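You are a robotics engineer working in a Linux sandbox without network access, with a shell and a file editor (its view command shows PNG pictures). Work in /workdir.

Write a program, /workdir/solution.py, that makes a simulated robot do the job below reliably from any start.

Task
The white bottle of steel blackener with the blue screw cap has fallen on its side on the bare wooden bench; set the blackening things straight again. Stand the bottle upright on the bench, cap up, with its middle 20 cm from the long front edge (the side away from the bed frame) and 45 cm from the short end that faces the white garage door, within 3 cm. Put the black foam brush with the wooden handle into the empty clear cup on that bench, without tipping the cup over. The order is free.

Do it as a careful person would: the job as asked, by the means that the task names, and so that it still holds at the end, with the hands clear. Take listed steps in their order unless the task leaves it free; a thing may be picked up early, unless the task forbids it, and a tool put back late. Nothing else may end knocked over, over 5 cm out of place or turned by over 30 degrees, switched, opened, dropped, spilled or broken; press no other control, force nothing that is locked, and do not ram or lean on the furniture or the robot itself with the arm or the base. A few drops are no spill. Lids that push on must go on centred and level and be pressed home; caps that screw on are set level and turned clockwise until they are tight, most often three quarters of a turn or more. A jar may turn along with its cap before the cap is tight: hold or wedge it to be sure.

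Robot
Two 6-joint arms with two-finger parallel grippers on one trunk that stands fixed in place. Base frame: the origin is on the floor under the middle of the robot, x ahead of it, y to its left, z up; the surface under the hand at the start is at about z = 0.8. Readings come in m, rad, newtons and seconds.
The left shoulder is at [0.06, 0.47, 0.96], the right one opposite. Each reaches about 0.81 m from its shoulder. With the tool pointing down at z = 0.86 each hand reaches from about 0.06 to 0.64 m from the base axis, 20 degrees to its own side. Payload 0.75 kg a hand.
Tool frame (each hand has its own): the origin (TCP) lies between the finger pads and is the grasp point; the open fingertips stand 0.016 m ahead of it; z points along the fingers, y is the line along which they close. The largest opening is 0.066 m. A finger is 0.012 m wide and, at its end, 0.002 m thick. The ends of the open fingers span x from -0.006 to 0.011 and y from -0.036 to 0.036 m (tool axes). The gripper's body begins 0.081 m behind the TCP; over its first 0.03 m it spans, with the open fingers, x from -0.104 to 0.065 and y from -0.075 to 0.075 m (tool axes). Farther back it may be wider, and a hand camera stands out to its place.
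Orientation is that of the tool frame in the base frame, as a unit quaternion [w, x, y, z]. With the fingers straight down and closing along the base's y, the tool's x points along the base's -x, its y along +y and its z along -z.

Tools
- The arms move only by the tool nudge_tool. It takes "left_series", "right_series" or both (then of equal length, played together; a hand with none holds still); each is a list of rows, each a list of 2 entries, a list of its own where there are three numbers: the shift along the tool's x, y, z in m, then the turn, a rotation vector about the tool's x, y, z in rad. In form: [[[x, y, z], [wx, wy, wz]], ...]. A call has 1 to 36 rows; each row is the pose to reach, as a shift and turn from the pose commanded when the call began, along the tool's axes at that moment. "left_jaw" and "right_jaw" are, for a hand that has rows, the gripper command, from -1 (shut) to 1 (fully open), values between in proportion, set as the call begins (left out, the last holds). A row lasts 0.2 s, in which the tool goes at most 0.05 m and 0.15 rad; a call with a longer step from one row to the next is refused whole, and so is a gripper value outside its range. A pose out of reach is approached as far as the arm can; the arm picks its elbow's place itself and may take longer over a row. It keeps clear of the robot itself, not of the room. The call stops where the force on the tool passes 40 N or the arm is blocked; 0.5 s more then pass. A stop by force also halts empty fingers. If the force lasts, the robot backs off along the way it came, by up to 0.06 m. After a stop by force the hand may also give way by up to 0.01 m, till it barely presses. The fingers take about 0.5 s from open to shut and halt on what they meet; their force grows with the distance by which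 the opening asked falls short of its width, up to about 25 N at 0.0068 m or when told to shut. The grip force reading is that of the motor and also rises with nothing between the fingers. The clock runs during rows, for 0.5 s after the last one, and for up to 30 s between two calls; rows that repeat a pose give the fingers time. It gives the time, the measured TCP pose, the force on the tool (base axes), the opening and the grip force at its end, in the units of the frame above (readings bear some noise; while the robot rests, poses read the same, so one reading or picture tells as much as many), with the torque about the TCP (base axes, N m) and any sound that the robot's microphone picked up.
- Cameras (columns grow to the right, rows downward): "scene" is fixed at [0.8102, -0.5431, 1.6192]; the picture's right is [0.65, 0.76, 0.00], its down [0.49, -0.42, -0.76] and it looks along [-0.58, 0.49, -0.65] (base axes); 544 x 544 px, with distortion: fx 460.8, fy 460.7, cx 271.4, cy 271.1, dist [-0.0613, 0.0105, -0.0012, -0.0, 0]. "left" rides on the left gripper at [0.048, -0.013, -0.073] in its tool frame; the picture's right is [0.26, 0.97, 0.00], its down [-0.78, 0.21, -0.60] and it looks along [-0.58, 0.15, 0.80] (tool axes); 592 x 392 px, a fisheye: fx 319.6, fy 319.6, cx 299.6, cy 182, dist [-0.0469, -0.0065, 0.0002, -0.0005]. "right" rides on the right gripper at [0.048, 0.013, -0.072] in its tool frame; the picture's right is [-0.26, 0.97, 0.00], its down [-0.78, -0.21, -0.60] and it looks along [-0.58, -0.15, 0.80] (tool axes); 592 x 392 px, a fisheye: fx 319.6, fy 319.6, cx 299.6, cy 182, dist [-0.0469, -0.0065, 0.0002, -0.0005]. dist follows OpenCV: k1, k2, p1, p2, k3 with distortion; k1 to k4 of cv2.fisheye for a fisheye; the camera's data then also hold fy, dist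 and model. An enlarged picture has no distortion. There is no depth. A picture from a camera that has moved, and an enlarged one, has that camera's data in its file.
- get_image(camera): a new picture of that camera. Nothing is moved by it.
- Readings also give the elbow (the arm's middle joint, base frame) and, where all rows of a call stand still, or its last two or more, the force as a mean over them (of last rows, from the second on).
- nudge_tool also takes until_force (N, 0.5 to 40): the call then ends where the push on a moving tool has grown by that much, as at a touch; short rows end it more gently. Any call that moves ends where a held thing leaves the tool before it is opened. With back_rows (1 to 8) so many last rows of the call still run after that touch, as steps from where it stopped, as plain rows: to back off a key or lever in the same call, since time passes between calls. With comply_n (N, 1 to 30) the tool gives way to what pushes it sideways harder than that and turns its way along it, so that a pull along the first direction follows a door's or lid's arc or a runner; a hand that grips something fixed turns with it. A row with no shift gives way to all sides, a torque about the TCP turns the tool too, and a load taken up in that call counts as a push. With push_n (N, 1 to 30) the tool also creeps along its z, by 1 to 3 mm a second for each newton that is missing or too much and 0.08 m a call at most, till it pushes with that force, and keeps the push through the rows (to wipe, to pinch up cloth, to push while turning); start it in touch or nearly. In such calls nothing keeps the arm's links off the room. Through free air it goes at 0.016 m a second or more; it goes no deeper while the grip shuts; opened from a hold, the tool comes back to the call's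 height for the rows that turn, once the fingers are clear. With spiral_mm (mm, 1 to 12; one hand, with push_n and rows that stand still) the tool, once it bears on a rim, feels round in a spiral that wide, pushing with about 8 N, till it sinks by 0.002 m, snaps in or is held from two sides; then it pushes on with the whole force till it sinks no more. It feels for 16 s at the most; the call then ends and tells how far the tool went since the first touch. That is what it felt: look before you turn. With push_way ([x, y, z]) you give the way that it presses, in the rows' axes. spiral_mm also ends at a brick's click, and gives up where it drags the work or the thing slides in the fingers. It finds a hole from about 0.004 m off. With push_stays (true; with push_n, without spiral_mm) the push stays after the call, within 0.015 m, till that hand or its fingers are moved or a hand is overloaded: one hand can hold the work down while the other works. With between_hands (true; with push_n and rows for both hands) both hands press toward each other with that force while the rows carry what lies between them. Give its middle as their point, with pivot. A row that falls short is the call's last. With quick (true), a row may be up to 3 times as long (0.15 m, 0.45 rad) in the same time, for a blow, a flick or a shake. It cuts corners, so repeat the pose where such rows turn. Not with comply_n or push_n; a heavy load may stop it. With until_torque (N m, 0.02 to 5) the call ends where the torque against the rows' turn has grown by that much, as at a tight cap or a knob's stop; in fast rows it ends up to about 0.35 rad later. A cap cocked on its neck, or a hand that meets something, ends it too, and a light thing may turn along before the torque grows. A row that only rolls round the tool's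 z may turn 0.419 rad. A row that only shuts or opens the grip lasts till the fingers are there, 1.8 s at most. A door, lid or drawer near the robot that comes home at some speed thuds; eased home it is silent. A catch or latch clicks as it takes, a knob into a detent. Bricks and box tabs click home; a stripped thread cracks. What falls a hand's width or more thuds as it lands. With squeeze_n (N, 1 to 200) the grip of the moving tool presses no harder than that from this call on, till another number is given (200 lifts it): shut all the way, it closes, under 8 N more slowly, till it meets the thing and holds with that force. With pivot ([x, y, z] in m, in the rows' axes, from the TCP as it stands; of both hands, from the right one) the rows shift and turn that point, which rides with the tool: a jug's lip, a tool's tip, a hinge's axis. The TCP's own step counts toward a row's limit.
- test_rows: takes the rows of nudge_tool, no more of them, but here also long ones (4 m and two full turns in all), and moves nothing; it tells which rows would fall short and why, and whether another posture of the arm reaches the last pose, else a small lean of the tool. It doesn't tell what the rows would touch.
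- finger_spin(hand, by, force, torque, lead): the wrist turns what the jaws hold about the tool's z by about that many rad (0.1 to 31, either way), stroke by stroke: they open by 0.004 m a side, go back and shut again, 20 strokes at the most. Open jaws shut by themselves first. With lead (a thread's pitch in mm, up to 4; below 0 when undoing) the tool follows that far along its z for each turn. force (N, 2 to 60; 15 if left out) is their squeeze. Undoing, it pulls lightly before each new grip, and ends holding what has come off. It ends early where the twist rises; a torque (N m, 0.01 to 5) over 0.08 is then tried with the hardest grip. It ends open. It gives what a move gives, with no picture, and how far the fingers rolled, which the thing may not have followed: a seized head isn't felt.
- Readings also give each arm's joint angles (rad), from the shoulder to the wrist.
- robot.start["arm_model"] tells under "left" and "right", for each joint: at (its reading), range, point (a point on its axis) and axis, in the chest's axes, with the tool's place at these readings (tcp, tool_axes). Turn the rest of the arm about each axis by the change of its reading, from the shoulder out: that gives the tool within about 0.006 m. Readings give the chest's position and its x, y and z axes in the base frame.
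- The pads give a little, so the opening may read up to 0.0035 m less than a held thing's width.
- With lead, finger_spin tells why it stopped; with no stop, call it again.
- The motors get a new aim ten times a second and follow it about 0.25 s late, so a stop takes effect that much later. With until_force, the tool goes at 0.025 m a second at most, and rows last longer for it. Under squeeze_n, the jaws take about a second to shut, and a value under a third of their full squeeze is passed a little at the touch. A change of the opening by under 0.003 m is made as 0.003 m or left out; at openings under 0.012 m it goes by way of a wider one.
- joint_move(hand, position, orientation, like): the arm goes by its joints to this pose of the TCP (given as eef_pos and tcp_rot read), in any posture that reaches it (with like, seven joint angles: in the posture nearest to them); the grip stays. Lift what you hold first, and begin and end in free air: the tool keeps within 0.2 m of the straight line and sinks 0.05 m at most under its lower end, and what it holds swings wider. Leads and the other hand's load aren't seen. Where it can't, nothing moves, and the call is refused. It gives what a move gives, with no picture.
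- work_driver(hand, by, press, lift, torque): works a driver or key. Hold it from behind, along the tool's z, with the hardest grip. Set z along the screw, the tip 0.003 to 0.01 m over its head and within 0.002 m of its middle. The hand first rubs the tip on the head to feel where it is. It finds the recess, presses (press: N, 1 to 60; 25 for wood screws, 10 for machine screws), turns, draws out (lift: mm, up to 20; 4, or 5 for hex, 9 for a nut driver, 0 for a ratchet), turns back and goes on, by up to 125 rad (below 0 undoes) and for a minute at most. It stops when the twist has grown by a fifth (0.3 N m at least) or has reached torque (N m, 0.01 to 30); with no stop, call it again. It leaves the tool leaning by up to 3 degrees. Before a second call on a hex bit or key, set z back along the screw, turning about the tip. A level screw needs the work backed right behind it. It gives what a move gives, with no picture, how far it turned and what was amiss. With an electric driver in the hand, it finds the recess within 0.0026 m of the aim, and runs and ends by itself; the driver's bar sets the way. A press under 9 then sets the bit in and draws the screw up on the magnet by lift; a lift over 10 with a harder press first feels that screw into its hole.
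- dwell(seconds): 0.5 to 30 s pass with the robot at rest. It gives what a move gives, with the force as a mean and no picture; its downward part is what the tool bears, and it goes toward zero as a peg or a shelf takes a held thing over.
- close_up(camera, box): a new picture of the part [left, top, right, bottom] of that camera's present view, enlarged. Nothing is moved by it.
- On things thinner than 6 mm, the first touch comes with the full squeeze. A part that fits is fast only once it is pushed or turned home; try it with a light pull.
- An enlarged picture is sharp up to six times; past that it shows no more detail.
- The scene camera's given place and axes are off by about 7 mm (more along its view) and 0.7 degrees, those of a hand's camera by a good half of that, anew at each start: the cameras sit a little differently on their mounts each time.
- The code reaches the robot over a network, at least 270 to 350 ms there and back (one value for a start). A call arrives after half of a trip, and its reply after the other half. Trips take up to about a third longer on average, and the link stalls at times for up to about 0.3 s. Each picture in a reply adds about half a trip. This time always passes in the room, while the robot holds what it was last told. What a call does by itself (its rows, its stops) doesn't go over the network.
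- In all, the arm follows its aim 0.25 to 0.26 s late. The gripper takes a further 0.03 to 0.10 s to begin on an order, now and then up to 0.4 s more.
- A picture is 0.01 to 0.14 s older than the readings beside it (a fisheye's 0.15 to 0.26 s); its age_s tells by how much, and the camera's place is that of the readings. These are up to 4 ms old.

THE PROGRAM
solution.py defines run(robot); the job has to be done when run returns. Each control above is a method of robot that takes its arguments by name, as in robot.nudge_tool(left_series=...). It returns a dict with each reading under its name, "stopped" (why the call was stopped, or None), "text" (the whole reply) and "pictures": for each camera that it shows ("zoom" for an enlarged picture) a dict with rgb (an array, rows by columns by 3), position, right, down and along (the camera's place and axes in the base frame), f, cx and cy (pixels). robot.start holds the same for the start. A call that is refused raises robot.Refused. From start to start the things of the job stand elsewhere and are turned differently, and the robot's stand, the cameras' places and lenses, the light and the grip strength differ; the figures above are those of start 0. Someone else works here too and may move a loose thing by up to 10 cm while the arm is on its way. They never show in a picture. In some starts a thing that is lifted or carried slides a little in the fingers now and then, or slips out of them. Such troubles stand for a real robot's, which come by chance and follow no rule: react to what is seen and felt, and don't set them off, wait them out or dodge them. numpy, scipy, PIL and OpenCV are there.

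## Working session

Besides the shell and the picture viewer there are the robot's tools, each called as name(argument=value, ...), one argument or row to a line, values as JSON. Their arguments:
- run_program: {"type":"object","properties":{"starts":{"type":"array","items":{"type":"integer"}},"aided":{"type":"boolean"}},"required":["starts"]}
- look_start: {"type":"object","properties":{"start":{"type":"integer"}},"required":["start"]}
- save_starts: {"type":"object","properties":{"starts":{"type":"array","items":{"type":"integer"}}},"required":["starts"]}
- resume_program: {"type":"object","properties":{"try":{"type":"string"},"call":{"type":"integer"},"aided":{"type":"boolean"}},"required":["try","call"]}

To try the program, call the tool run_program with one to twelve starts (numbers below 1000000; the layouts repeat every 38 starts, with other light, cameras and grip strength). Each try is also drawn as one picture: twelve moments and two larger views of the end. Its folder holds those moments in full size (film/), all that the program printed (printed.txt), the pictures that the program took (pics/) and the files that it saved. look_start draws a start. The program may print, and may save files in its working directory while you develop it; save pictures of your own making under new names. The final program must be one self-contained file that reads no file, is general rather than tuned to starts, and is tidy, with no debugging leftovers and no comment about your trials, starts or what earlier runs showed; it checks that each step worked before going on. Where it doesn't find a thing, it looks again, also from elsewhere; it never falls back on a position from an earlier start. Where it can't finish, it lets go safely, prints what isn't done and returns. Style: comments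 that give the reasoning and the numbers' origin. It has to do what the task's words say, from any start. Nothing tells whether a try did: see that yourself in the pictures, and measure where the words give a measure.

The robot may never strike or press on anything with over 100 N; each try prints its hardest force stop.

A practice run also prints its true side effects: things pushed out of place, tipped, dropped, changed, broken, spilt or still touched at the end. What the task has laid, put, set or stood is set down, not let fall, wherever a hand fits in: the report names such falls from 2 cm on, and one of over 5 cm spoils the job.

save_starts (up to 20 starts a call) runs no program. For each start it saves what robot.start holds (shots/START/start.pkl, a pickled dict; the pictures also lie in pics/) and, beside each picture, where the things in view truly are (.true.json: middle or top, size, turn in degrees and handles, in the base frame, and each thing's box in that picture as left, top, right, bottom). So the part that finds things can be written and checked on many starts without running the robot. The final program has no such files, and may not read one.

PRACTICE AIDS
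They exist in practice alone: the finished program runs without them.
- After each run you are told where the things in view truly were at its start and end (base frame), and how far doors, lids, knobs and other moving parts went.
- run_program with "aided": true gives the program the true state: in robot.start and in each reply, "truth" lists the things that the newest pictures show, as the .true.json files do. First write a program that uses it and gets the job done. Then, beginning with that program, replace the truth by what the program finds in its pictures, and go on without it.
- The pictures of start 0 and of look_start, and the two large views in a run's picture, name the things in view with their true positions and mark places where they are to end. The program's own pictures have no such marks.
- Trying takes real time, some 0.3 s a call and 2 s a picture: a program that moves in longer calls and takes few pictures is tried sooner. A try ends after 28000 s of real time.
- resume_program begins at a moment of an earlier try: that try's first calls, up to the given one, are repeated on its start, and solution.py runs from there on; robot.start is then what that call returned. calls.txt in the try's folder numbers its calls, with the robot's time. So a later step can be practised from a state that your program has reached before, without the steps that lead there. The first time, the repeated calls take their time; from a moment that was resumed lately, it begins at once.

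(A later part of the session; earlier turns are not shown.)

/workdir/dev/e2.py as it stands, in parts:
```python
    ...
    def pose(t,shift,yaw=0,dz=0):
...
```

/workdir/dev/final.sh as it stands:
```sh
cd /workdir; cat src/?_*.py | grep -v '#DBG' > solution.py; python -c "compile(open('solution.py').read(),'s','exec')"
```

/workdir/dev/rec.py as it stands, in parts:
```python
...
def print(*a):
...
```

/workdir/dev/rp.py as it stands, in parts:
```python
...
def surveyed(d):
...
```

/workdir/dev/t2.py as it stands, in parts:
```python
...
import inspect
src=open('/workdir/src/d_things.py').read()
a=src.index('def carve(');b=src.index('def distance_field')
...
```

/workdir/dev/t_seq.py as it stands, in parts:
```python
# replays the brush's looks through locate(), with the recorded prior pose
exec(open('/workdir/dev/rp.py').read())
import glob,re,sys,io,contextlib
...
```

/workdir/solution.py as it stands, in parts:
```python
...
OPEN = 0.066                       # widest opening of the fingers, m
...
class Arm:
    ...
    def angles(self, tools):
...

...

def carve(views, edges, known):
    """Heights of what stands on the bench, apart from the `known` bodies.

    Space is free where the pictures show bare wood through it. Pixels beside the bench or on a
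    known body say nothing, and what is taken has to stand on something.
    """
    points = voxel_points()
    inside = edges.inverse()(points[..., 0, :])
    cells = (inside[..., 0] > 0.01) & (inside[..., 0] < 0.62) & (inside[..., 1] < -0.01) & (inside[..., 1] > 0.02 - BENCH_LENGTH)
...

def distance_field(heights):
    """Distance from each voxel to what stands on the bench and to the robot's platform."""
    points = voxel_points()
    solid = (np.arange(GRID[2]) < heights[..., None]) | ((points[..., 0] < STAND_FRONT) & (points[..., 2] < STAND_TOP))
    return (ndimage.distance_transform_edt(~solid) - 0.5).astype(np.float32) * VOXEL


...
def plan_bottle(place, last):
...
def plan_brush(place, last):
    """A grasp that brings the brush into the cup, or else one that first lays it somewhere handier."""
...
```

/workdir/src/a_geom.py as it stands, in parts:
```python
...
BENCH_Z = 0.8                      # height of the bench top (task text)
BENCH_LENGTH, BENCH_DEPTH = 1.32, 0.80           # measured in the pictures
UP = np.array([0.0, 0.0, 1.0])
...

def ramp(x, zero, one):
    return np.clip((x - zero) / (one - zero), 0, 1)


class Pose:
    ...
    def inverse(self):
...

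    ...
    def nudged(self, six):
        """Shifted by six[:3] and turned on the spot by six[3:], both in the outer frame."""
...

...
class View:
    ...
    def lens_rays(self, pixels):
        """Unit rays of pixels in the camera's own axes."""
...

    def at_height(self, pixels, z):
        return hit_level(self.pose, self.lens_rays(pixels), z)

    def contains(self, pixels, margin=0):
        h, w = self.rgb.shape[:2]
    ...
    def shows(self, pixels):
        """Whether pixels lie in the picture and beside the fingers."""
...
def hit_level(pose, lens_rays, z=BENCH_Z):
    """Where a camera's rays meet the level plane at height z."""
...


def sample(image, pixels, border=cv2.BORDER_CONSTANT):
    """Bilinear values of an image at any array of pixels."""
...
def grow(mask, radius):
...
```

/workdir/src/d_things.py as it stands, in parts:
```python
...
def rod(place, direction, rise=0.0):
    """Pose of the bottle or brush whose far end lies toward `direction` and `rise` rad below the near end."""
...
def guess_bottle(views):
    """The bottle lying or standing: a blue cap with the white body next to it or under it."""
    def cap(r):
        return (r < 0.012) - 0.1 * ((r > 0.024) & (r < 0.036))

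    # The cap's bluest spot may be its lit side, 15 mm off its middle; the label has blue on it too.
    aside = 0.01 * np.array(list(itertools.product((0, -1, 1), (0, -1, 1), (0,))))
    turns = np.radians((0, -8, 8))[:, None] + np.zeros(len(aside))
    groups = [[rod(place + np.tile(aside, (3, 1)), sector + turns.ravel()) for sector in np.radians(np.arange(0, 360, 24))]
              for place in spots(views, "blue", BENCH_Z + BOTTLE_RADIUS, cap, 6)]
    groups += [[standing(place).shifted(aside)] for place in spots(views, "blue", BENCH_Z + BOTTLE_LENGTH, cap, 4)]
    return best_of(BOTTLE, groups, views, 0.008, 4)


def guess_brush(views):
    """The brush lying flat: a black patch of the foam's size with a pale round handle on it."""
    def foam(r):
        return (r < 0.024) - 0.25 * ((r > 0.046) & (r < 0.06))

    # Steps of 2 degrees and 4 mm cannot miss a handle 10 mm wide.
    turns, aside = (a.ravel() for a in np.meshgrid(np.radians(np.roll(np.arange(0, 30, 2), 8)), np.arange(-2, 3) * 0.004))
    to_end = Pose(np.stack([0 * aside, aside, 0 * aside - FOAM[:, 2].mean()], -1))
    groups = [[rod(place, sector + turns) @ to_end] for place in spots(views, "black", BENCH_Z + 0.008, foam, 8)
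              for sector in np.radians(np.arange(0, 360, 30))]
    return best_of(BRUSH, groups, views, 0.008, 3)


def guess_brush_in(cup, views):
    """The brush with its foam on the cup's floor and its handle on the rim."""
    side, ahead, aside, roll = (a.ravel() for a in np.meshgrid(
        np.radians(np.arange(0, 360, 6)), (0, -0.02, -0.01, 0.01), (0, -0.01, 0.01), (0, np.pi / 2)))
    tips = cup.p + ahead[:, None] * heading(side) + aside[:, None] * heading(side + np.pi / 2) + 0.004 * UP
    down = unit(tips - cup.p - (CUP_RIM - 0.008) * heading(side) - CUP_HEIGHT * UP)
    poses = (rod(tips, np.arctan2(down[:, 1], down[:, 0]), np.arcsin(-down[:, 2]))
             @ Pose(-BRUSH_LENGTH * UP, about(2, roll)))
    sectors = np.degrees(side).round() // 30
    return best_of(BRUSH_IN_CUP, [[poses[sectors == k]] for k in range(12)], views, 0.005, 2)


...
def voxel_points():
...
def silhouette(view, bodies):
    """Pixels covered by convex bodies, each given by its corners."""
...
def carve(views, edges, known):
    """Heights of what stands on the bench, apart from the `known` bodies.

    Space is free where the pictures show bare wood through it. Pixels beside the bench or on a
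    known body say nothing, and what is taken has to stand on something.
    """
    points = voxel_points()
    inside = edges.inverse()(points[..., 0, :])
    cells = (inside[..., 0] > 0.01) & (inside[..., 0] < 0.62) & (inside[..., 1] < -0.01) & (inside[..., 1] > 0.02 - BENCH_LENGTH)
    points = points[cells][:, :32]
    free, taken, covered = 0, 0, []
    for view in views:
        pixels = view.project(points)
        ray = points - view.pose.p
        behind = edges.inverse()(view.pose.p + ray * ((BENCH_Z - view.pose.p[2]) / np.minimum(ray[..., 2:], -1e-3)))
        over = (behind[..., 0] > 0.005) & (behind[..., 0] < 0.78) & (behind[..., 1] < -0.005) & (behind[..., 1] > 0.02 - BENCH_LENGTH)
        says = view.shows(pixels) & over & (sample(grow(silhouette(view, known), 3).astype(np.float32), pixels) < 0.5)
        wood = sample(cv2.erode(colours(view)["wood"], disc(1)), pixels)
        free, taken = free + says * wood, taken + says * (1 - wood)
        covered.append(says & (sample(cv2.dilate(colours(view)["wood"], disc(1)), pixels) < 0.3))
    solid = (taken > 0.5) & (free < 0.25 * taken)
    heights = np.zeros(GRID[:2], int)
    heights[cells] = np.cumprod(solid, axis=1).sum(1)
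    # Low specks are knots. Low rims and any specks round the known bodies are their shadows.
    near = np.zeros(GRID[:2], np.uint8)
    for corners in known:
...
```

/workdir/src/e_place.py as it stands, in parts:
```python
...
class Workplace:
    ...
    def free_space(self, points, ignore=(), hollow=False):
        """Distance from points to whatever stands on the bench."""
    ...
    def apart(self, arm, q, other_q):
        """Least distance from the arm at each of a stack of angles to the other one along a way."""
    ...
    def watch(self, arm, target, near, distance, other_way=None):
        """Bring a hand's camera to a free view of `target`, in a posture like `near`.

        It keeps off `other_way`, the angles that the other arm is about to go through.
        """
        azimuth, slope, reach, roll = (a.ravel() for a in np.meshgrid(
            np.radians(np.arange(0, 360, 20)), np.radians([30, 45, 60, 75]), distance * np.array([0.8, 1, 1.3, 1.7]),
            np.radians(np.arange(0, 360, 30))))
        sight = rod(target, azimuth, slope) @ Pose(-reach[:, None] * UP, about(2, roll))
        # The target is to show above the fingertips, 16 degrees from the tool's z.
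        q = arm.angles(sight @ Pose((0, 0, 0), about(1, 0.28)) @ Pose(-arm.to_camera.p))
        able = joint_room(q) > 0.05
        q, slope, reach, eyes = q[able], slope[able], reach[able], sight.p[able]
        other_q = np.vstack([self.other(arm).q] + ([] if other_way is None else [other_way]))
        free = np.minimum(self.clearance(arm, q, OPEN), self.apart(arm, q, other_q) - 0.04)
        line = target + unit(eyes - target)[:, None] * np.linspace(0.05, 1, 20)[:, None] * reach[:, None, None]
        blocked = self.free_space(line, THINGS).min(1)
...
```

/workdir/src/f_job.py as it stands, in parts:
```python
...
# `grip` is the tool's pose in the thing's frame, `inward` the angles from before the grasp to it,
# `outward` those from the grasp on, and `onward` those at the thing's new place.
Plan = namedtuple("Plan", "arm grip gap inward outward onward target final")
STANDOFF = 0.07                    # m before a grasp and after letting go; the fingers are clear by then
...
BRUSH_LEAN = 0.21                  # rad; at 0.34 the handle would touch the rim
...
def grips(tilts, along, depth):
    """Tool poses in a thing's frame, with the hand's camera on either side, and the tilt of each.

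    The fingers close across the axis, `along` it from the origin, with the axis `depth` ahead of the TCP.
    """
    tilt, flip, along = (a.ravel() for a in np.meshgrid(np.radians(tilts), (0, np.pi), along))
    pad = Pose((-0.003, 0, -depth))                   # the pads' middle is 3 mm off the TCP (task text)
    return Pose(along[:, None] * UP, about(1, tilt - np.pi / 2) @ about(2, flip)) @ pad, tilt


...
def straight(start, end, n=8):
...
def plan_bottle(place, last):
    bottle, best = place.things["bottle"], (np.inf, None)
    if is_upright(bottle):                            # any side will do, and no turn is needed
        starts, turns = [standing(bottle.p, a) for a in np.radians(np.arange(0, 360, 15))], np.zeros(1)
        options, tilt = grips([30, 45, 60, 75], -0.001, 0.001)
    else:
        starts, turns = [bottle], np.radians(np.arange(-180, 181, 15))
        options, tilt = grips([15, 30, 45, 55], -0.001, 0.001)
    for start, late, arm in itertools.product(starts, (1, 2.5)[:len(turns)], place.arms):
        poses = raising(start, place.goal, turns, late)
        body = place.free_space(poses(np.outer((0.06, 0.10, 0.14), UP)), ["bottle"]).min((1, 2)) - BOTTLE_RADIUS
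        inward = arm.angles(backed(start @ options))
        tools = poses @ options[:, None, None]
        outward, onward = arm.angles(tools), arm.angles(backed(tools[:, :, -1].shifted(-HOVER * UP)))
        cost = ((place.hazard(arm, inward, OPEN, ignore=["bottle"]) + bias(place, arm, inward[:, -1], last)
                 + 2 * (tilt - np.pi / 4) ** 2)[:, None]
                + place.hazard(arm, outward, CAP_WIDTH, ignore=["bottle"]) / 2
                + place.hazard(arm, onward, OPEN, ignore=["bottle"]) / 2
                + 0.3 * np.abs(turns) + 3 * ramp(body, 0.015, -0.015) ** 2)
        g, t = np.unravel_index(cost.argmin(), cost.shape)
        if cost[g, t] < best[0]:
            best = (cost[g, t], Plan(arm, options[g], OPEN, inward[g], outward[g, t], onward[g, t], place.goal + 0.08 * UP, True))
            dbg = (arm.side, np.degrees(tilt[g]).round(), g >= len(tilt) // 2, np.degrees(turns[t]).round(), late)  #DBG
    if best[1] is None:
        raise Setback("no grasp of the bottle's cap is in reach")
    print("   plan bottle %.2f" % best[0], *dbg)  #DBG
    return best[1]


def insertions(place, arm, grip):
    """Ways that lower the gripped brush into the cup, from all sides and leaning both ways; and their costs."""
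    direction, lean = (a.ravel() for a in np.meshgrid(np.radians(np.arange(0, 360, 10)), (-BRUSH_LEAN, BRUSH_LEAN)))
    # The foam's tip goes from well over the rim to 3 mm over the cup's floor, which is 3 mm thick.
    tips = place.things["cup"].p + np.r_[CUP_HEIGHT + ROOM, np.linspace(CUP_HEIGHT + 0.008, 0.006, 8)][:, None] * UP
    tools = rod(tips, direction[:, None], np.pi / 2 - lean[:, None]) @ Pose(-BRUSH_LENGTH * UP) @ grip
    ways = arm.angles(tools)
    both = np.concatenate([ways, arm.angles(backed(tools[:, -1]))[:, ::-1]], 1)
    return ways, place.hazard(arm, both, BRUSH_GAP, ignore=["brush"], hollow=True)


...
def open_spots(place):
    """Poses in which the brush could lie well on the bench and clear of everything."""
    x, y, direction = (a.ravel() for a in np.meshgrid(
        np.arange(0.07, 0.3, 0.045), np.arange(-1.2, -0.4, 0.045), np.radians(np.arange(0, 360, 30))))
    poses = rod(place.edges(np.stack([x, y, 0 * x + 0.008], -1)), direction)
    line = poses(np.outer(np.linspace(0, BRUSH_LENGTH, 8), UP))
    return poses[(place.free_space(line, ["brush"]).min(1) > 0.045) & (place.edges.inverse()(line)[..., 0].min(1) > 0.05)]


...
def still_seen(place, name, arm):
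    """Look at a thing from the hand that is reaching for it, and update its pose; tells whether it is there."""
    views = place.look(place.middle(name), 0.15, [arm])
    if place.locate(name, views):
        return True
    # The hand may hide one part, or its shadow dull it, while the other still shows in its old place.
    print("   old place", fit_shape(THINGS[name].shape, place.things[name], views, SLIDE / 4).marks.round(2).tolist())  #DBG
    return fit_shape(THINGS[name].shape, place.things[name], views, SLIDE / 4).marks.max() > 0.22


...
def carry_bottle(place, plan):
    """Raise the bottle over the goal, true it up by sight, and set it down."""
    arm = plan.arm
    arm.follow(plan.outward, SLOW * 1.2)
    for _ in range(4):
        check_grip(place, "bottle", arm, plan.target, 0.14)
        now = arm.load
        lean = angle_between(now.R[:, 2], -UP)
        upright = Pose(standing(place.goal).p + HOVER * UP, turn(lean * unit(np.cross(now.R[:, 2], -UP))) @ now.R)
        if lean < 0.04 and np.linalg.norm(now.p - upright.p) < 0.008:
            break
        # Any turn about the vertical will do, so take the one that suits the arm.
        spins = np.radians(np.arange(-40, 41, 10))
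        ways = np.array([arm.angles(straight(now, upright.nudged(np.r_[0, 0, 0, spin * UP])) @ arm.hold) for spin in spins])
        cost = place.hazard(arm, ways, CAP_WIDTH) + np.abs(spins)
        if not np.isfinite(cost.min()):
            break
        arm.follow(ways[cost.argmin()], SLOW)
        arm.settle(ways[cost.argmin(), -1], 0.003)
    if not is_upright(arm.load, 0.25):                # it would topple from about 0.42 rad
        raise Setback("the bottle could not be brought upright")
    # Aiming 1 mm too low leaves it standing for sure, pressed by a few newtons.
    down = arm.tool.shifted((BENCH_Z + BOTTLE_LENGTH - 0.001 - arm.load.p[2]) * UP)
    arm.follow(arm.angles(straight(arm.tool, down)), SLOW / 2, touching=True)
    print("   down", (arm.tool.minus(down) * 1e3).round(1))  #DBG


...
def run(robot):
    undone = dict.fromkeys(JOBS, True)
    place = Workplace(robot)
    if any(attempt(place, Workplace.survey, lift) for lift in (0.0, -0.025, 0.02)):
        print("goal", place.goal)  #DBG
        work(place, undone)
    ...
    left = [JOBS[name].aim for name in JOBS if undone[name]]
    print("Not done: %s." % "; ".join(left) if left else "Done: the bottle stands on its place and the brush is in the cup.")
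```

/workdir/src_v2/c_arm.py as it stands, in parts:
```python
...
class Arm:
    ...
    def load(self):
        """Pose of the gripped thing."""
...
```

```bash
cd /workdir && python - <<'E'
def sub(fn,a,b):
    s=open(fn).read();assert s.count(a)==1,(fn,a,s.count(a));open(fn,'w').write(s.replace(a,b))
A,D,E_,F='src/a_geom.py','src/d_things.py','src/e_place.py','src/f_job.py'
sub(A,'''    def at_height(self, pixels, z):
        return hit_level(self.pose, self.lens_rays(pixels), z)

''','')
sub(D,'''    groups = [[rod(place + np.tile(aside, (3, 1)), sector + turns.ravel()) for sector in np.radians(np.arange(0, 360, 24))]
''','''    sectors = np.radians(np.arange(0, 360, 24))
    groups = [[rod(place + np.tile(aside, (3, 1)), sector + turns.ravel()) for sector in sectors]
''')
sub(D,'''    turns, aside = (a.ravel() for a in np.meshgrid(np.radians(np.roll(np.arange(0, 30, 2), 8)), np.arange(-2, 3) * 0.004))
''','''    turns, aside = combinations(np.radians(np.roll(np.arange(0, 30, 2), 8)), np.arange(-2, 3) * 0.004)
''')
sub(D,'''    side, ahead, aside, roll = (a.ravel() for a in np.meshgrid(
        np.radians(np.arange(0, 360, 6)), (0, -0.02, -0.01, 0.01), (0, -0.01, 0.01), (0, np.pi / 2)))
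''','''    side, ahead, aside, roll = combinations(all_round(6), (0, -0.02, -0.01, 0.01), (0, -0.01, 0.01), (0, np.pi / 2))
''')
sub(E_,'''        azimuth, slope, reach, roll = (a.ravel() for a in np.meshgrid(
            np.radians(np.arange(0, 360, 20)), np.radians([30, 45, 60, 75]), distance * np.array([0.8, 1, 1.3, 1.7]),
            np.radians(np.arange(0, 360, 30))))
''','''        azimuth, slope, reach, roll = combinations(
            all_round(20), np.radians([30, 45, 60, 75]), distance * np.array([0.8, 1, 1.3, 1.7]), all_round(30))
''')
sub(F,'''(a.ravel() for a in np.meshgrid(np.radians(tilts), (0, np.pi), along))''','''combinations(np.radians(tilts), (0, np.pi), along)''')
sub(F,'''(a.ravel() for a in np.meshgrid(np.radians(np.arange(0, 360, 10)), (-BRUSH_LEAN, BRUSH_LEAN)))''','''combinations(all_round(10), (-BRUSH_LEAN, BRUSH_LEAN))''')
sub(F,'''    x, y, direction = (a.ravel() for a in np.meshgrid(
        np.arange(0.07, 0.3, 0.045), np.arange(-1.2, -0.4, 0.045), np.radians(np.arange(0, 360, 30))))
''','''    # The strip along the front edge, round the cup, is what the arms reach with the hand upright.
    x, y, direction = combinations(np.arange(0.07, 0.3, 0.045), np.arange(-1.2, -0.4, 0.045), all_round(30))
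''')
sub(F,'''    return poses[(place.free_space(line, ["brush"]).min(1) > 0.045) & (place.edges.inverse()(line)[..., 0].min(1) > 0.05)]
''','''    to_things, to_edge = place.free_space(line, ["brush"]).min(1), place.edges.inverse()(line)[..., 0].min(1)
    return poses[(to_things > 0.045) & (to_edge > 0.05)]      # room for an open finger, and to roll a little
''')
sub(A,'''def ramp(x, zero, one):
''','''def all_round(step):
    """Angles round the circle, `step` degrees apart."""
    return np.radians(np.arange(0, 360, step))


def combinations(*choices):
    """Every combination of the choices, as one flat array for each."""
    return [grid.ravel() for grid in np.meshgrid(*choices)]


def ramp(x, zero, one):
''')
import re
for fn in (D,E_,F):
    s=open(fn).read();s=re.sub(r'np\.radians\(np\.arange\(0, 360, (\d+)\)\)',r'all_round(\1)',s);s=s.replace('spots_','clearings');open(fn,'w').write(s)
sub(D,'''    sectors = all_round(24)
    groups = [[rod(place + np.tile(aside, (3, 1)), sector + turns.ravel()) for sector in sectors]
''','''    groups = [[rod(place + np.tile(aside, (3, 1)), sector + turns.ravel()) for sector in all_round(24)]
''')
sub(D,'''    points = voxel_points()
    inside = edges.inverse()(points[..., 0, :])
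    cells = (inside[..., 0] > 0.01) & (inside[..., 0] < 0.62) & (inside[..., 1] < -0.01) & (inside[..., 1] > 0.02 - BENCH_LENGTH)
    points = points[cells][:, :32]
''','''    def on_bench(places, margin, depth):
        x, y, _ = np.moveaxis(edges.inverse()(places), -1, 0)
        return (x > margin) & (x < depth) & (y < -margin) & (y > 0.02 - BENCH_LENGTH)

    points = voxel_points()
    cells = on_bench(points[..., 0, :], 0.01, 0.62)           # as far in as the arms reach
    points = points[cells][:, :32]                            # as high as the looks from above can tell
''')
sub(D,'''        behind = edges.inverse()(view.pose.p + ray * ((BENCH_Z - view.pose.p[2]) / np.minimum(ray[..., 2:], -1e-3)))
        over = (behind[..., 0] > 0.005) & (behind[..., 0] < 0.78) & (behind[..., 1] < -0.005) & (behind[..., 1] > 0.02 - BENCH_LENGTH)
        says = view.shows(pixels) & over & (sample(grow(silhouette(view, known), 3).astype(np.float32), pixels) < 0.5)
''','''        behind = view.pose.p + ray * ((BENCH_Z - view.pose.p[2]) / np.minimum(ray[..., 2:], -1e-3))
        says = (view.shows(pixels) & on_bench(behind, 0.005, BENCH_DEPTH - 0.02)
                & (sample(grow(silhouette(view, known), 3).astype(np.float32), pixels) < 0.5))
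''')
sub(F,'''            best = (cost[g, t], Plan(arm, options[g], OPEN, inward[g], outward[g, t], onward[g, t], place.goal + 0.08 * UP, True))
''','''            best = (cost[g, t], Plan(arm, options[g], OPEN, inward[g], outward[g, t], onward[g, t],
                                     place.goal + 0.08 * UP, True))
''')
sub(F,'''        spins = np.radians(np.arange(-40, 41, 10))
        ways = np.array([arm.angles(straight(now, upright.nudged(np.r_[0, 0, 0, spin * UP])) @ arm.hold) for spin in spins])
''','''        spins = np.radians(np.arange(-40, 41, 10))
        ends = [upright.nudged(np.r_[0, 0, 0, spin * UP]) for spin in spins]
        ways = np.array([arm.angles(straight(now, end) @ arm.hold) for end in ends])
''')
sub(F,'''    print("Not done: %s." % "; ".join(left) if left else "Done: the bottle stands on its place and the brush is in the cup.")''',
'''    if left:
        print("Not done: %s." % "; ".join(left))
    else:
        print("Done: the bottle stands on its place and the brush is in the cup.")''')
sub(F,'''    # The hand may hide one part, or its shadow dull it, while the other still shows in its old place.
''','''    # The hand may hide one part, or its shadow dull it, while the other still shows in its old place.
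    # Bare wood scores about 0.1 there.
''')
sub(F,'''# `outward` those from the grasp on, and `onward` those at the thing's new place.
''','''# `outward` those from the grasp on, and `onward` those at the thing's new place. `target` is the
# point to watch there, and `final` tells whether the thing is to stay there.
# Plans are ranked by cost: a clear, short way costs about 0.3, and one that nearly touches 3.
''')
E
sh dev/final.sh; awk 'length>120{print NR": "length}' solution.py; sed -n '/^# -* the job/,$p' solution.py | head -150
```

```text
# ------------------------------------------------------------------ the job
#
# Both things lie flat and have to end upright. Each is taken by its upper end with the fingers
# leaning toward the other end, so that a quarter turn leaves the hand leaning the other way.

# `grip` is the tool's pose in the thing's frame, `inward` the angles from before the grasp to it,
# `outward` those from the grasp on, and `onward` those at the thing's new place. `target` is the
# point to watch there, and `final` tells whether the thing is to stay there.
# Plans are ranked by cost: a clear, short way costs about 0.3, and one that nearly touches 3.
Plan = namedtuple("Plan", "arm grip gap inward outward onward target final")
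STANDOFF = 0.07                    # m before a grasp and after letting go; the fingers are clear by then
HOVER = 0.016                      # m under the carried bottle; its weight bends the arm by about 6 mm of that
BRUSH_HOLD = 0.03                  # m from the handle's end: room to slide, yet the fingers stay over the rim
BRUSH_DEPTH = 0.009                # m from the TCP to the handle's axis, with which the fingertips just touch the bench
BRUSH_LEAN = 0.21                  # rad; at 0.34 the handle would touch the rim
MOST_TRIES = 9                     # for each thing; a move, a slip or laying the brush elsewhere takes one each
BRUSH_GAP = 0.04                   # fingers this far apart pass the handle with 15 mm to each side


def grips(tilts, along, depth):
    """Tool poses in a thing's frame, with the hand's camera on either side, and the tilt of each.

    The fingers close across the axis, `along` it from the origin, with the axis `depth` ahead of the TCP.
    """
    tilt, flip, along = combinations(np.radians(tilts), (0, np.pi), along)
    pad = Pose((-0.003, 0, -depth))                   # the pads' middle is 3 mm off the TCP (task text)
    return Pose(along[:, None] * UP, about(1, tilt - np.pi / 2) @ about(2, flip)) @ pad, tilt


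def backed(tools, n=5):
    """Ways that end at these tool poses and begin STANDOFF behind them."""
    return tools[..., None] @ Pose(-np.linspace(STANDOFF, 0, n)[:, None] * UP)


def straight(start, end, n=8):
    return start.nudged(np.linspace(0, 1, n)[:, None] * end.minus(start))


def bias(place, arm, q, last):
    """Extra cost of grasps at these angles.

    Those like the last plan's are favoured, so that near ties don't swap the hand about.
    Those that were carried out twice and yet are wanted again have something wrong with them.
    """
    def like(plan):
        return (plan.arm is arm) * ramp(np.abs(q - plan.inward[-1]).max(-1), 0.5, 0.1)

    return 0.8 * np.maximum(sum(map(like, place.tried)) - 1, 0) - (0.6 * like(last) if last else 0)


def raising(bottle, goal, turns, late):
    """Ways of the bottle from where it is to upright over the goal, for each turn about the vertical.

    Held by its cap it is too heavy to keep level, so its heel slides on the bench at first.
    From 30 degrees on the heel is eased off, since a hand a little too low would then bend the grip.
    """
    share = np.linspace(0, 1, 24)
    ahead = bottle.R[:, 0] + bottle.R[:, 2]
    first = np.arcsin(np.clip(-bottle.R[2, 2], 0, 1))
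    rise = first + (np.pi / 2 - first) * share
    place = bottle.p + (goal - bottle.p) * ramp(share, 0.08, 1)[:, None]
    place[:, 2] = (BENCH_Z + BOTTLE_RADIUS * np.cos(rise) + BOTTLE_LENGTH * np.sin(rise)
                   + HOVER * ramp(rise, 0.5, 1.45) * ramp(share, 0, 0.08))
    return rod(place, np.arctan2(ahead[1], ahead[0]) + turns[:, None] * share ** late, rise)


def plan_bottle(place, last):
    bottle, best = place.things["bottle"], (np.inf, None)
    if is_upright(bottle):                            # any side will do, and no turn is needed
        starts, turns = [standing(bottle.p, a) for a in all_round(15)], np.zeros(1)
        options, tilt = grips([30, 45, 60, 75], -0.001, 0.001)
    else:
        starts, turns = [bottle], np.radians(np.arange(-180, 181, 15))
        options, tilt = grips([15, 30, 45, 55], -0.001, 0.001)
    for start, late, arm in itertools.product(starts, (1, 2.5)[:len(turns)], place.arms):
        poses = raising(start, place.goal, turns, late)
        body = place.free_space(poses(np.outer((0.06, 0.10, 0.14), UP)), ["bottle"]).min((1, 2)) - BOTTLE_RADIUS
        inward = arm.angles(backed(start @ options))
        tools = poses @ options[:, None, None]
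        outward, onward = arm.angles(tools), arm.angles(backed(tools[:, :, -1].shifted(-HOVER * UP)))
        cost = ((place.hazard(arm, inward, OPEN, ignore=["bottle"]) + bias(place, arm, inward[:, -1], last)
                 + 2 * (tilt - np.pi / 4) ** 2)[:, None]
                + place.hazard(arm, outward, CAP_WIDTH, ignore=["bottle"]) / 2
                + place.hazard(arm, onward, OPEN, ignore=["bottle"]) / 2
                + 0.3 * np.abs(turns) + 3 * ramp(body, 0.015, -0.015) ** 2)
        g, t = np.unravel_index(cost.argmin(), cost.shape)
        if cost[g, t] < best[0]:
            best = (cost[g, t], Plan(arm, options[g], OPEN, inward[g], outward[g, t], onward[g, t],
                                     place.goal + 0.08 * UP, True))
    if best[1] is None:
        raise Setback("no grasp of the bottle's cap is in reach")
    return best[1]


def insertions(place, arm, grip):
    """Ways that lower the gripped brush into the cup, from all sides and leaning both ways; and their costs."""
    direction, lean = combinations(all_round(10), (-BRUSH_LEAN, BRUSH_LEAN))
    # The foam's tip goes from well over the rim to 3 mm over the cup's floor, which is 3 mm thick.
    tips = place.things["cup"].p + np.r_[CUP_HEIGHT + ROOM, np.linspace(CUP_HEIGHT + 0.008, 0.006, 8)][:, None] * UP
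    tools = rod(tips, direction[:, None], np.pi / 2 - lean[:, None]) @ Pose(-BRUSH_LENGTH * UP) @ grip
    ways = arm.angles(tools)
    both = np.concatenate([ways, arm.angles(backed(tools[:, -1]))[:, ::-1]], 1)
    return ways, place.hazard(arm, both, BRUSH_GAP, ignore=["brush"], hollow=True)


def brush_grasps(place, arm, tools):
    """Ways in to the brush and up from it, for tool poses on its handle; and their costs."""
    inward = arm.angles(backed(tools))
    outward = arm.angles(tools[..., None].shifted(np.linspace(0, 0.06, 4)[:, None] * UP))
    cost = np.maximum(*(place.hazard(arm, way, BRUSH_GAP, ignore=["brush"], low=True) for way in (inward, outward)))
    return inward, outward, cost


def open_spots(place):
    """Poses in which the brush could lie well on the bench and clear of everything."""
    # The strip along the front edge, round the cup, is what the arms reach with the hand upright.
    x, y, direction = combinations(np.arange(0.07, 0.3, 0.045), np.arange(-1.2, -0.4, 0.045), all_round(30))
    poses = rod(place.edges(np.stack([x, y, 0 * x + 0.008], -1)), direction)
    line = poses(np.outer(np.linspace(0, BRUSH_LENGTH, 8), UP))
    to_things, to_edge = place.free_space(line, ["brush"]).min(1), place.edges.inverse()(line)[..., 0].min(1)
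    return poses[(to_things > 0.045) & (to_edge > 0.05)]      # room for an open finger, and to roll a little


def plan_brush(place, last):
    """A grasp that brings the brush into the cup, or else one that first lays it somewhere handier."""
    if not place.things["cup"]:
        place.seek("cup")
    brush, cup = place.things["brush"], place.things["cup"]
    options, tilt = grips([0, 15, 30, 45], BRUSH_HOLD, BRUSH_DEPTH)
    clearings, best = open_spots(place), (np.inf, None)
    from_spot = np.full(len(clearings.p), np.inf)
    for arm in place.arms:
        inward, outward, taking = brush_grasps(place, arm, brush @ options)
        later = brush_grasps(place, arm, clearings[:, None] @ options)[2]
        for g in range(len(tilt)):
            ways, cost = insertions(place, arm, options[g])
            from_spot = np.minimum(from_spot, later[:, g] + cost.min())
            cost += taking[g] + bias(place, arm, inward[g, -1], last) + 0.3 * effort(ways[:, 0] - outward[g, -1])
            if cost.min() < best[0]:
                best = (cost.min(), Plan(arm, options[g], BRUSH_GAP, inward[g], outward[g], ways[cost.argmin()],
                                         cup.p + 0.14 * UP, True))
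    # For laying it elsewhere any part of the handle will do, and the hand may lean either way.
    options, tilt = grips(np.arange(-45, 46, 15), (0.025, 0.055, 0.085), BRUSH_DEPTH)
    handy = np.argsort(from_spot + 2 * np.linalg.norm(clearings.p - brush.p, axis=1))[:120]
    for arm in place.arms:
        inward, outward, taking = brush_grasps(place, arm, brush @ options)
        _, laying, cost = brush_grasps(place, arm, clearings[handy, None] @ options)
        cost += (taking + bias(place, arm, inward[:, -1], last) + 0.3 * tilt ** 2 + from_spot[handy, None]
                 + 0.4 * effort(laying[:, :, -1] - outward[:, -1]) + 1.6)      # the 1.6 is for handling it twice
        k, g = np.unravel_index(cost.argmin(), cost.shape)
```

```bash
cd /workdir && cat > /tmp/c.py <<'E'
import sys,hashlib,io,contextlib
src=open('/workdir/dev/rp.py').read()
exec(src)
if sys.argv[1]=='old':
    for f in sorted(glob.glob('/workdir/src_v2/d_*.py')):
        s=open(f).read();exec(s[s.index('def carve('):s.index('def distance_field')])
with contextlib.redirect_stdout(io.StringIO()):P,_=surveyed('runs/019_start36')
print(hashlib.md5(P.field.tobytes()).hexdigest(),P.goal,[p.p for p in P.things.values()])
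with contextlib.redirect_stdout(io.StringIO()):a,b=plan_bottle(P,None),plan_brush(P,None)
print(a.arm.side,a.inward[-1],b.arm.side,b.inward[-1],b.final)
E
python /tmp/c.py old & python /tmp/c.py new; wait; sh dev/final.sh; grep -c DBG solution.py; grep -n "open(\|pickle\|truth" solution.py; md5sum solution.py; cp solution.py dev/final_v1.py
```

```text
f19f0ce41aa20985b29ffa8492070c18 [0.552 0.345 0.8  ] [array([0.569, 0.294, 0.835]), array([0.462, 0.148, 0.808]), array([ 0.497, -0.113,  0.8  ])]
left [-0.07   0.972  1.136 -0.881  1.153  1.927] left [-0.536  0.936  1.164 -0.598  1.089  1.806] True
f19f0ce41aa20985b29ffa8492070c18 [0.552 0.345 0.8  ] [array([0.569, 0.294, 0.835]), array([0.462, 0.148, 0.808]), array([ 0.497, -0.113,  0.8  ])]
left [-0.07   0.972  1.136 -0.881  1.153  1.927] left [-0.536  0.936  1.164 -0.598  1.089  1.806] True
0
76d6d7e23aa84295494a411986bae6ce  solution.py
```

run_program(
  starts=[39,40,41,42,43,44],
  aided=false,
)

```text
start 39: the program ran to its end; ended at 294 s after 119 calls; force stops 0; side effects: none; picture: runs/020_start39/film.png
truly, at the start (base frame, m): blackener bottle middle [0.473, 0.217, 0.835], turned 1.0 degrees; bare bench top top [0.655, 0.135, 0.8], turned -90.0 degrees; foam brush middle [0.353, 0.008, 0.808], turned -75.0 degrees; mixing cup middle [0.466, -0.094, 0.862], turned 90.0 degrees; levelling foot middle [0.64, 0.13, 1.017], turned -90.0 degrees; steel centre leg middle [0.465, 0.055, 0.9], turned -90.0 degrees; hammer-in insert middle [0.64, 0.13, 0.991], turned -90.0 degrees; bottle cap middle [0.473, 0.296, 0.835], turned 1.0 degrees; hammer-in insert middle [0.58, -0.4, 0.819], turned -83.0 degrees
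truly, at the end (base frame, m): blackener bottle middle [0.455, 0.349, 0.884], turned -75.0 degrees; bare bench top top [0.655, 0.135, 0.8], turned -90.0 degrees; foam brush middle [0.436, -0.088, 0.887], turned -16.0 degrees; mixing cup middle [0.466, -0.094, 0.862], turned 90.0 degrees; bottle cap middle [0.455, 0.349, 0.963], turned -75.0 degrees
Done: the bottle stands on its place and the brush is in the cup.

start 40: the program ran to its end; ended at 264 s after 123 calls; force stops 0; side effects: none; picture: runs/020_start40/film.png
truly, at the start (base frame, m): blackener bottle middle [0.523, 0.166, 0.835], turned 1.0 degrees; bare bench top top [0.705, 0.085, 0.8], turned -90.0 degrees; foam brush middle [0.356, -0.125, 0.808], turned -102.0 degrees; mixing cup middle [0.506, -0.162, 0.862], turned -167.0 degrees; steel centre leg middle [0.515, 0.005, 0.9], turned -90.0 degrees
truly, at the end (base frame, m): blackener bottle middle [0.507, 0.303, 0.884], turned -92.0 degrees; bare bench top top [0.705, 0.085, 0.8], turned -90.0 degrees; foam brush middle [0.498, -0.133, 0.888], turned -73.0 degrees; mixing cup middle [0.507, -0.161, 0.862], turned -168.0 degrees; bottle cap middle [0.507, 0.303, 0.963], turned -92.0 degrees
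Done: the bottle stands on its place and the brush is in the cup.

start 41: the program ran to its end; ended at 478 s after 223 calls; force stops 0; side effects: none; picture: runs/020_start41/film.png
truly, at the start (base frame, m): blackener bottle middle [0.523, 0.167, 0.835], turned 1.0 degrees; bare bench top top [0.705, 0.085, 0.8], turned -90.0 degrees; foam brush middle [0.377, -0.05, 0.808], turned 121.0 degrees; mixing cup middle [0.462, -0.214, 0.862], turned -105.0 degrees; steel centre leg middle [0.515, 0.005, 0.9], turned -90.0 degrees
truly, at the end (base frame, m): blackener bottle middle [0.507, 0.298, 0.884], turned -95.0 degrees; bare bench top top [0.705, 0.085, 0.8], turned -90.0 degrees; foam brush middle [0.482, -0.233, 0.888], turned 137.0 degrees; mixing cup middle [0.462, -0.214, 0.862], turned -105.0 degrees; bottle cap middle [0.507, 0.298, 0.963], turned -95.0 degrees
Setback: the robot stopped: stopped in row 6 (right hand): the held thing left the tool; the commanded pose is now the measured one
Setback: the robot stopped: stopped in row 5 (right hand): the held thing left the tool; the commanded pose is now the measured one
Done: the bottle stands on its place and the brush is in the cup.

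start 42: the program ran to its end; ended at 427 s after 182 calls; force stops 0; side effects: none; picture: runs/020_start42/film.png
truly, at the start (base frame, m): blackener bottle middle [0.573, 0.116, 0.835], turned 1.0 degrees; bare bench top top [0.755, 0.035, 0.8], turned -90.0 degrees; foam brush middle [0.417, -0.235, 0.808], turned -119.0 degrees; mixing cup middle [0.56, -0.256, 0.862], turned 162.0 degrees
truly, at the end (base frame, m): blackener bottle middle [0.556, 0.252, 0.884], turned -121.0 degrees; bare bench top top [0.755, 0.035, 0.8], turned -90.0 degrees; foam brush middle [0.573, -0.231, 0.888], turned -120.0 degrees; mixing cup middle [0.56, -0.256, 0.862], turned 162.0 degrees; bottle cap middle [0.556, 0.252, 0.963], turned -121.0 degrees
Setback: the brush has been moved
Done: the bottle stands on its place and the brush is in the cup.

start 43: the program ran to its end; ended at 271 s after 117 calls; force stops 0; side effects: none; picture: runs/020_start43/film.png
truly, at the start (base frame, m): blackener bottle middle [0.573, 0.167, 0.835], turned 1.0 degrees; bare bench top top [0.755, 0.085, 0.8], turned -90.0 degrees; foam brush middle [0.42, -0.132, 0.808], turned 68.0 degrees; mixing cup middle [0.559, -0.206, 0.862], turned 98.0 degrees
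truly, at the end (base frame, m): blackener bottle middle [0.55, 0.306, 0.884], turned -108.0 degrees; bare bench top top [0.755, 0.085, 0.8], turned -90.0 degrees; foam brush middle [0.587, -0.214, 0.889], turned 166.0 degrees; mixing cup middle [0.559, -0.206, 0.862], turned 98.0 degrees; bottle cap middle [0.55, 0.306, 0.963], turned -108.0 degrees
Done: the bottle stands on its place and the brush is in the cup.

start 44: the program ran to its end; ended at 305 s after 128 calls; force stops 0; side effects: none; picture: runs/020_start44/film.png
truly, at the start (base frame, m): blackener bottle middle [0.523, 0.166, 0.835], turned 1.0 degrees; bare bench top top [0.705, 0.085, 0.8], turned -90.0 degrees; foam brush middle [0.349, -0.101, 0.808], turned 117.0 degrees; mixing cup middle [0.492, -0.252, 0.862], turned -174.0 degrees; steel centre leg middle [0.515, 0.005, 0.9], turned -90.0 degrees
truly, at the end (base frame, m): blackener bottle middle [0.513, 0.298, 0.884], turned -92.0 degrees; bare bench top top [0.705, 0.085, 0.8], turned -90.0 degrees; foam brush middle [0.516, -0.265, 0.887], turned 152.0 degrees; mixing cup middle [0.492, -0.252, 0.862], turned -174.0 degrees; bottle cap middle [0.513, 0.298, 0.963], turned -92.0 degrees
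Done: the bottle stands on its place and the brush is in the cup.
```

```bash
cd /workdir && md5sum solution.py dev/final_v1.py && ls runs | tail -8 && ls runs/020_start41 && cat runs/020_start41/printed.txt
```

```text
76d6d7e23aa84295494a411986bae6ce  solution.py
76d6d7e23aa84295494a411986bae6ce  dev/final_v1.py
019_start36
019_start37
020_start39
020_start40
020_start41
020_start42
020_start43
020_start44
calls.txt
film
film.png
pics
printed.txt
solution.py
Setback: the robot stopped: stopped in row 6 (right hand): the held thing left the tool; the commanded pose is now the measured one
Setback: the robot stopped: stopped in row 5 (right hand): the held thing left the tool; the commanded pose is now the measured one
Done: the bottle stands on its place and the brush is in the cup.
```

View /workdir/runs/020_start41/film.png

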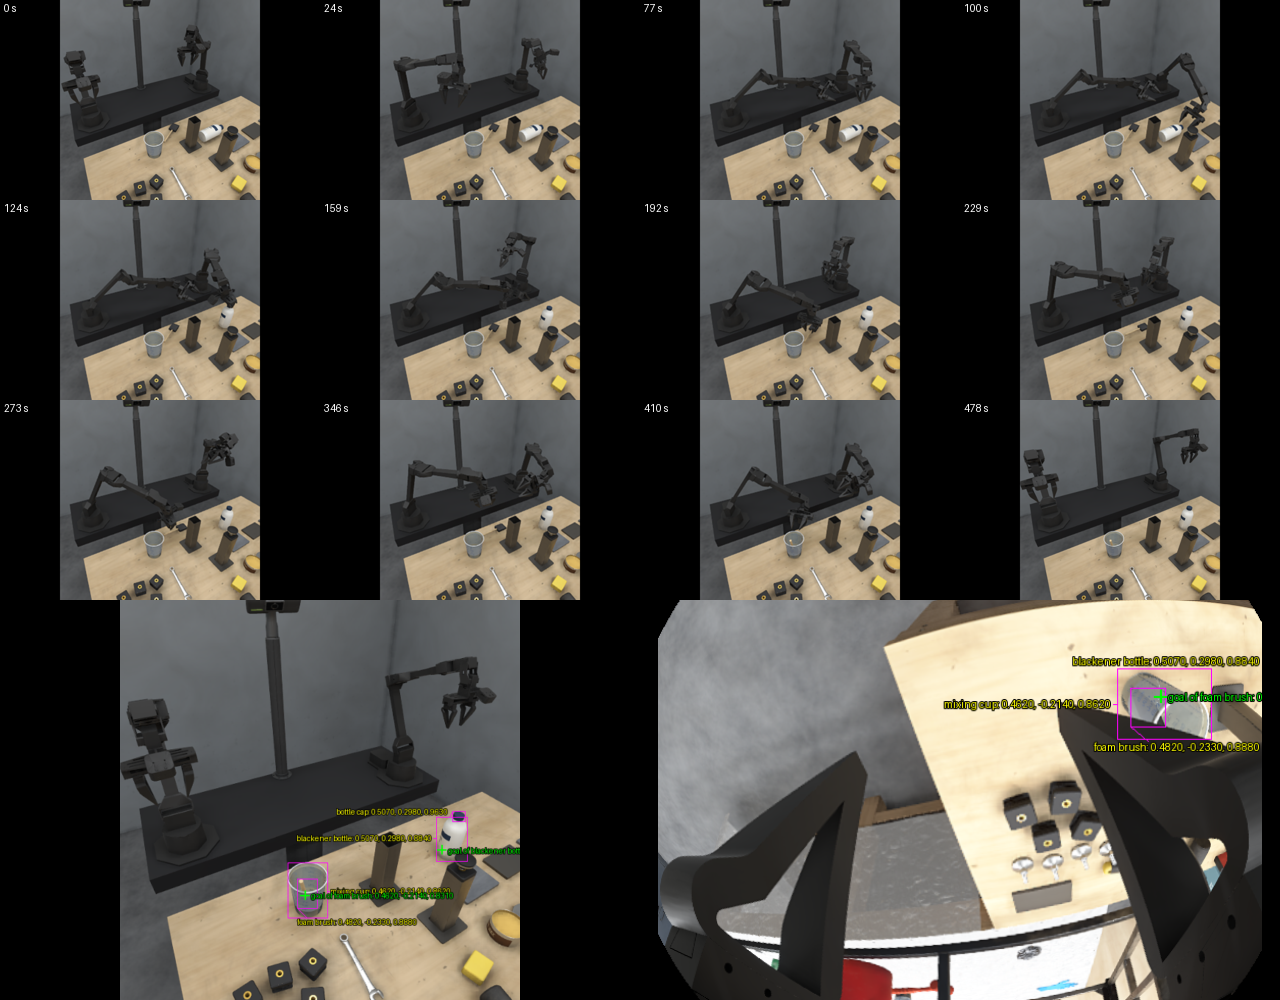

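```bash
cd /workdir && ls runs/020_start41/film; python - <<'E'
import json,glob
seen=set()
for f in sorted(glob.glob('shots/*/pics/*.true.json')+glob.glob('shots/*/*.true.json')+glob.glob('start0/pics/*.true.json')):
    d=json.load(open(f));L=d if isinstance(d,list) else d.get('things',d)
    for t in L:
        if isinstance(t,dict) and 'bench' in t.get('name',''):
            k=json.dumps({a:b for a,b in t.items() if a!='box'})
            if k not in seen and len(seen)<4:seen.add(k);print(f,k)
E
python - <<'E'
from PIL import Image
im=Image.open('/workdir/runs/020_start41/film.png').crop((380,780,530,900)).resize((1050,840),Image.LANCZOS);im.save('/workdir/dev/o.png')
E
```

```text
00_0s.png
01_24s.png
02_77s.png
03_100s.png
04_124s.png
05_159s.png
06_192s.png
07_229s.png
08_273s.png
09_346s.png
10_410s.png
11_478s.png
shots/0/pics/000_left.true.json {"name": "bare bench top", "top": [0.655, 0.085, 0.8], "size": [1.29, 0.76], "yaw": -90.0}
shots/10/pics/000_left.true.json {"name": "bare bench top", "top": [0.705, 0.035, 0.8], "size": [1.29, 0.76], "yaw": -90.0}
shots/13/pics/000_left.true.json {"name": "bare bench top", "top": [0.705, 0.085, 0.8], "size": [1.29, 0.76], "yaw": -90.0}
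shots/14/pics/000_left.true.json {"name": "bare bench top", "top": [0.655, 0.135, 0.8], "size": [1.29, 0.76], "yaw": -90.0}
```

View /workdir/dev/o.png

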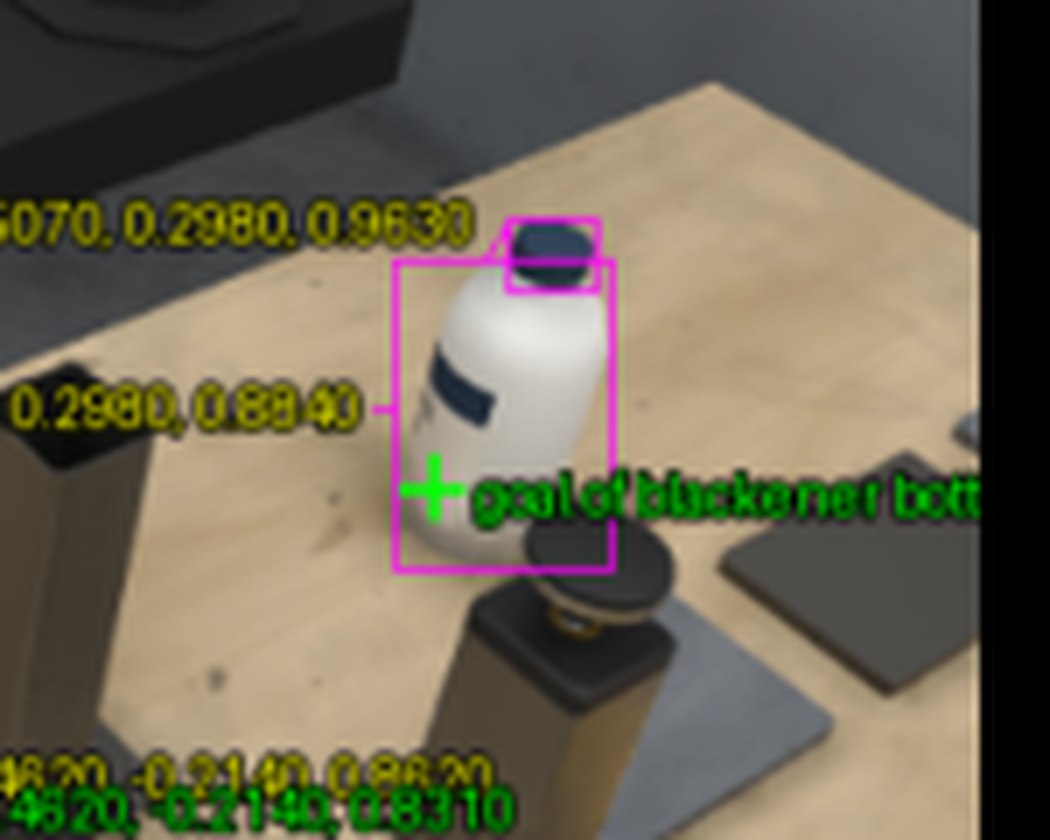

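View /workdir/start0/pics/000_left.png

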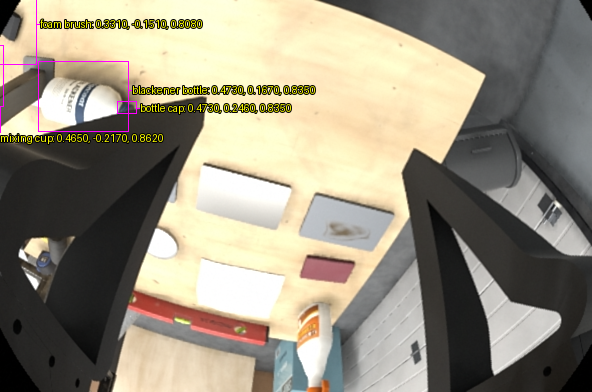

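look_start(
  start=41,
)

```text
t: 0.0
left_eef_pos: [0.2546, 0.1398, 1.1968]
left_tcp_rot: [-0.002, 0.0, 1.0, 0.005]
left_contact_force: [-0.9, 1.3, -2.3]
left_wrist_torque: [-0.1, -0.02, -0.05]
left_finger_gap: 0.0659
left_gripper_force: 0.0
left_joint angles: [1.038, 0.253, 0.0, 0.752, 0.0, 2.149, 1.037]
left_elbow: [0.1271, 0.356, 1.2359]
right_eef_pos: [0.3004, -0.4697, 1.1584]
right_tcp_rot: [-0.003, 0.0, 1.0, 0.0]
right_contact_force: [-0.8, 0.1, -0.4]
right_wrist_torque: [0.03, -0.01, -0.05]
right_finger_gap: 0.0659
right_gripper_force: 0.0
right_joint angles: [0.002, -0.337, 0.0, 1.583, 0.0, 1.901, 0.002]
right_elbow: [0.017, -0.47, 1.2629]
chest position: [0.0001, 0.0, 0.9601]
chest axes: [[1.0, 0.0, 0.0], [0.0, 1.0, 0.0], [0.0, 0.0, 1.0]]
pictures: runs/021_start41/pics/000_scene.png, runs/021_start41/pics/000_right.png, runs/021_start41/pics/000_left.png
```

View /workdir/start0/pics/000_scene.png

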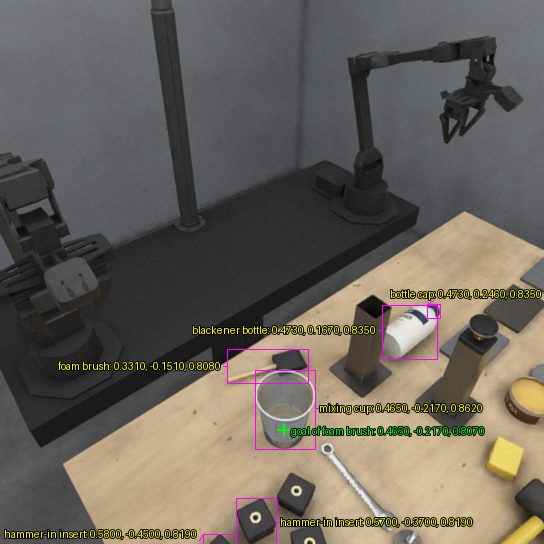

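```bash
cd /workdir && ls runs/021_start41/pics start0/pics; grep -il goal runs/021_start41/pics/*.json start0/pics/*.json shots/*/pics/*.json 2>/dev/null | head; python - <<'E'
from PIL import Image
ims=[Image.open('/workdir/runs/021_start41/pics/000_%s.png'%k).convert('RGB') for k in('scene','left')]
W=Image.new('RGB',(544+592,544));W.paste(ims[0],(0,0));W.paste(ims[1],(544,0));W.resize((1704,816),Image.LANCZOS).save('/workdir/dev/o.png')
E
```

```text
runs/021_start41/pics:
000_left.json
000_left.png
000_right.json
000_right.png
000_scene.json
000_scene.png

start0/pics:
000_left.json
000_left.png
000_right.json
000_right.png
000_scene.json
000_scene.png
```

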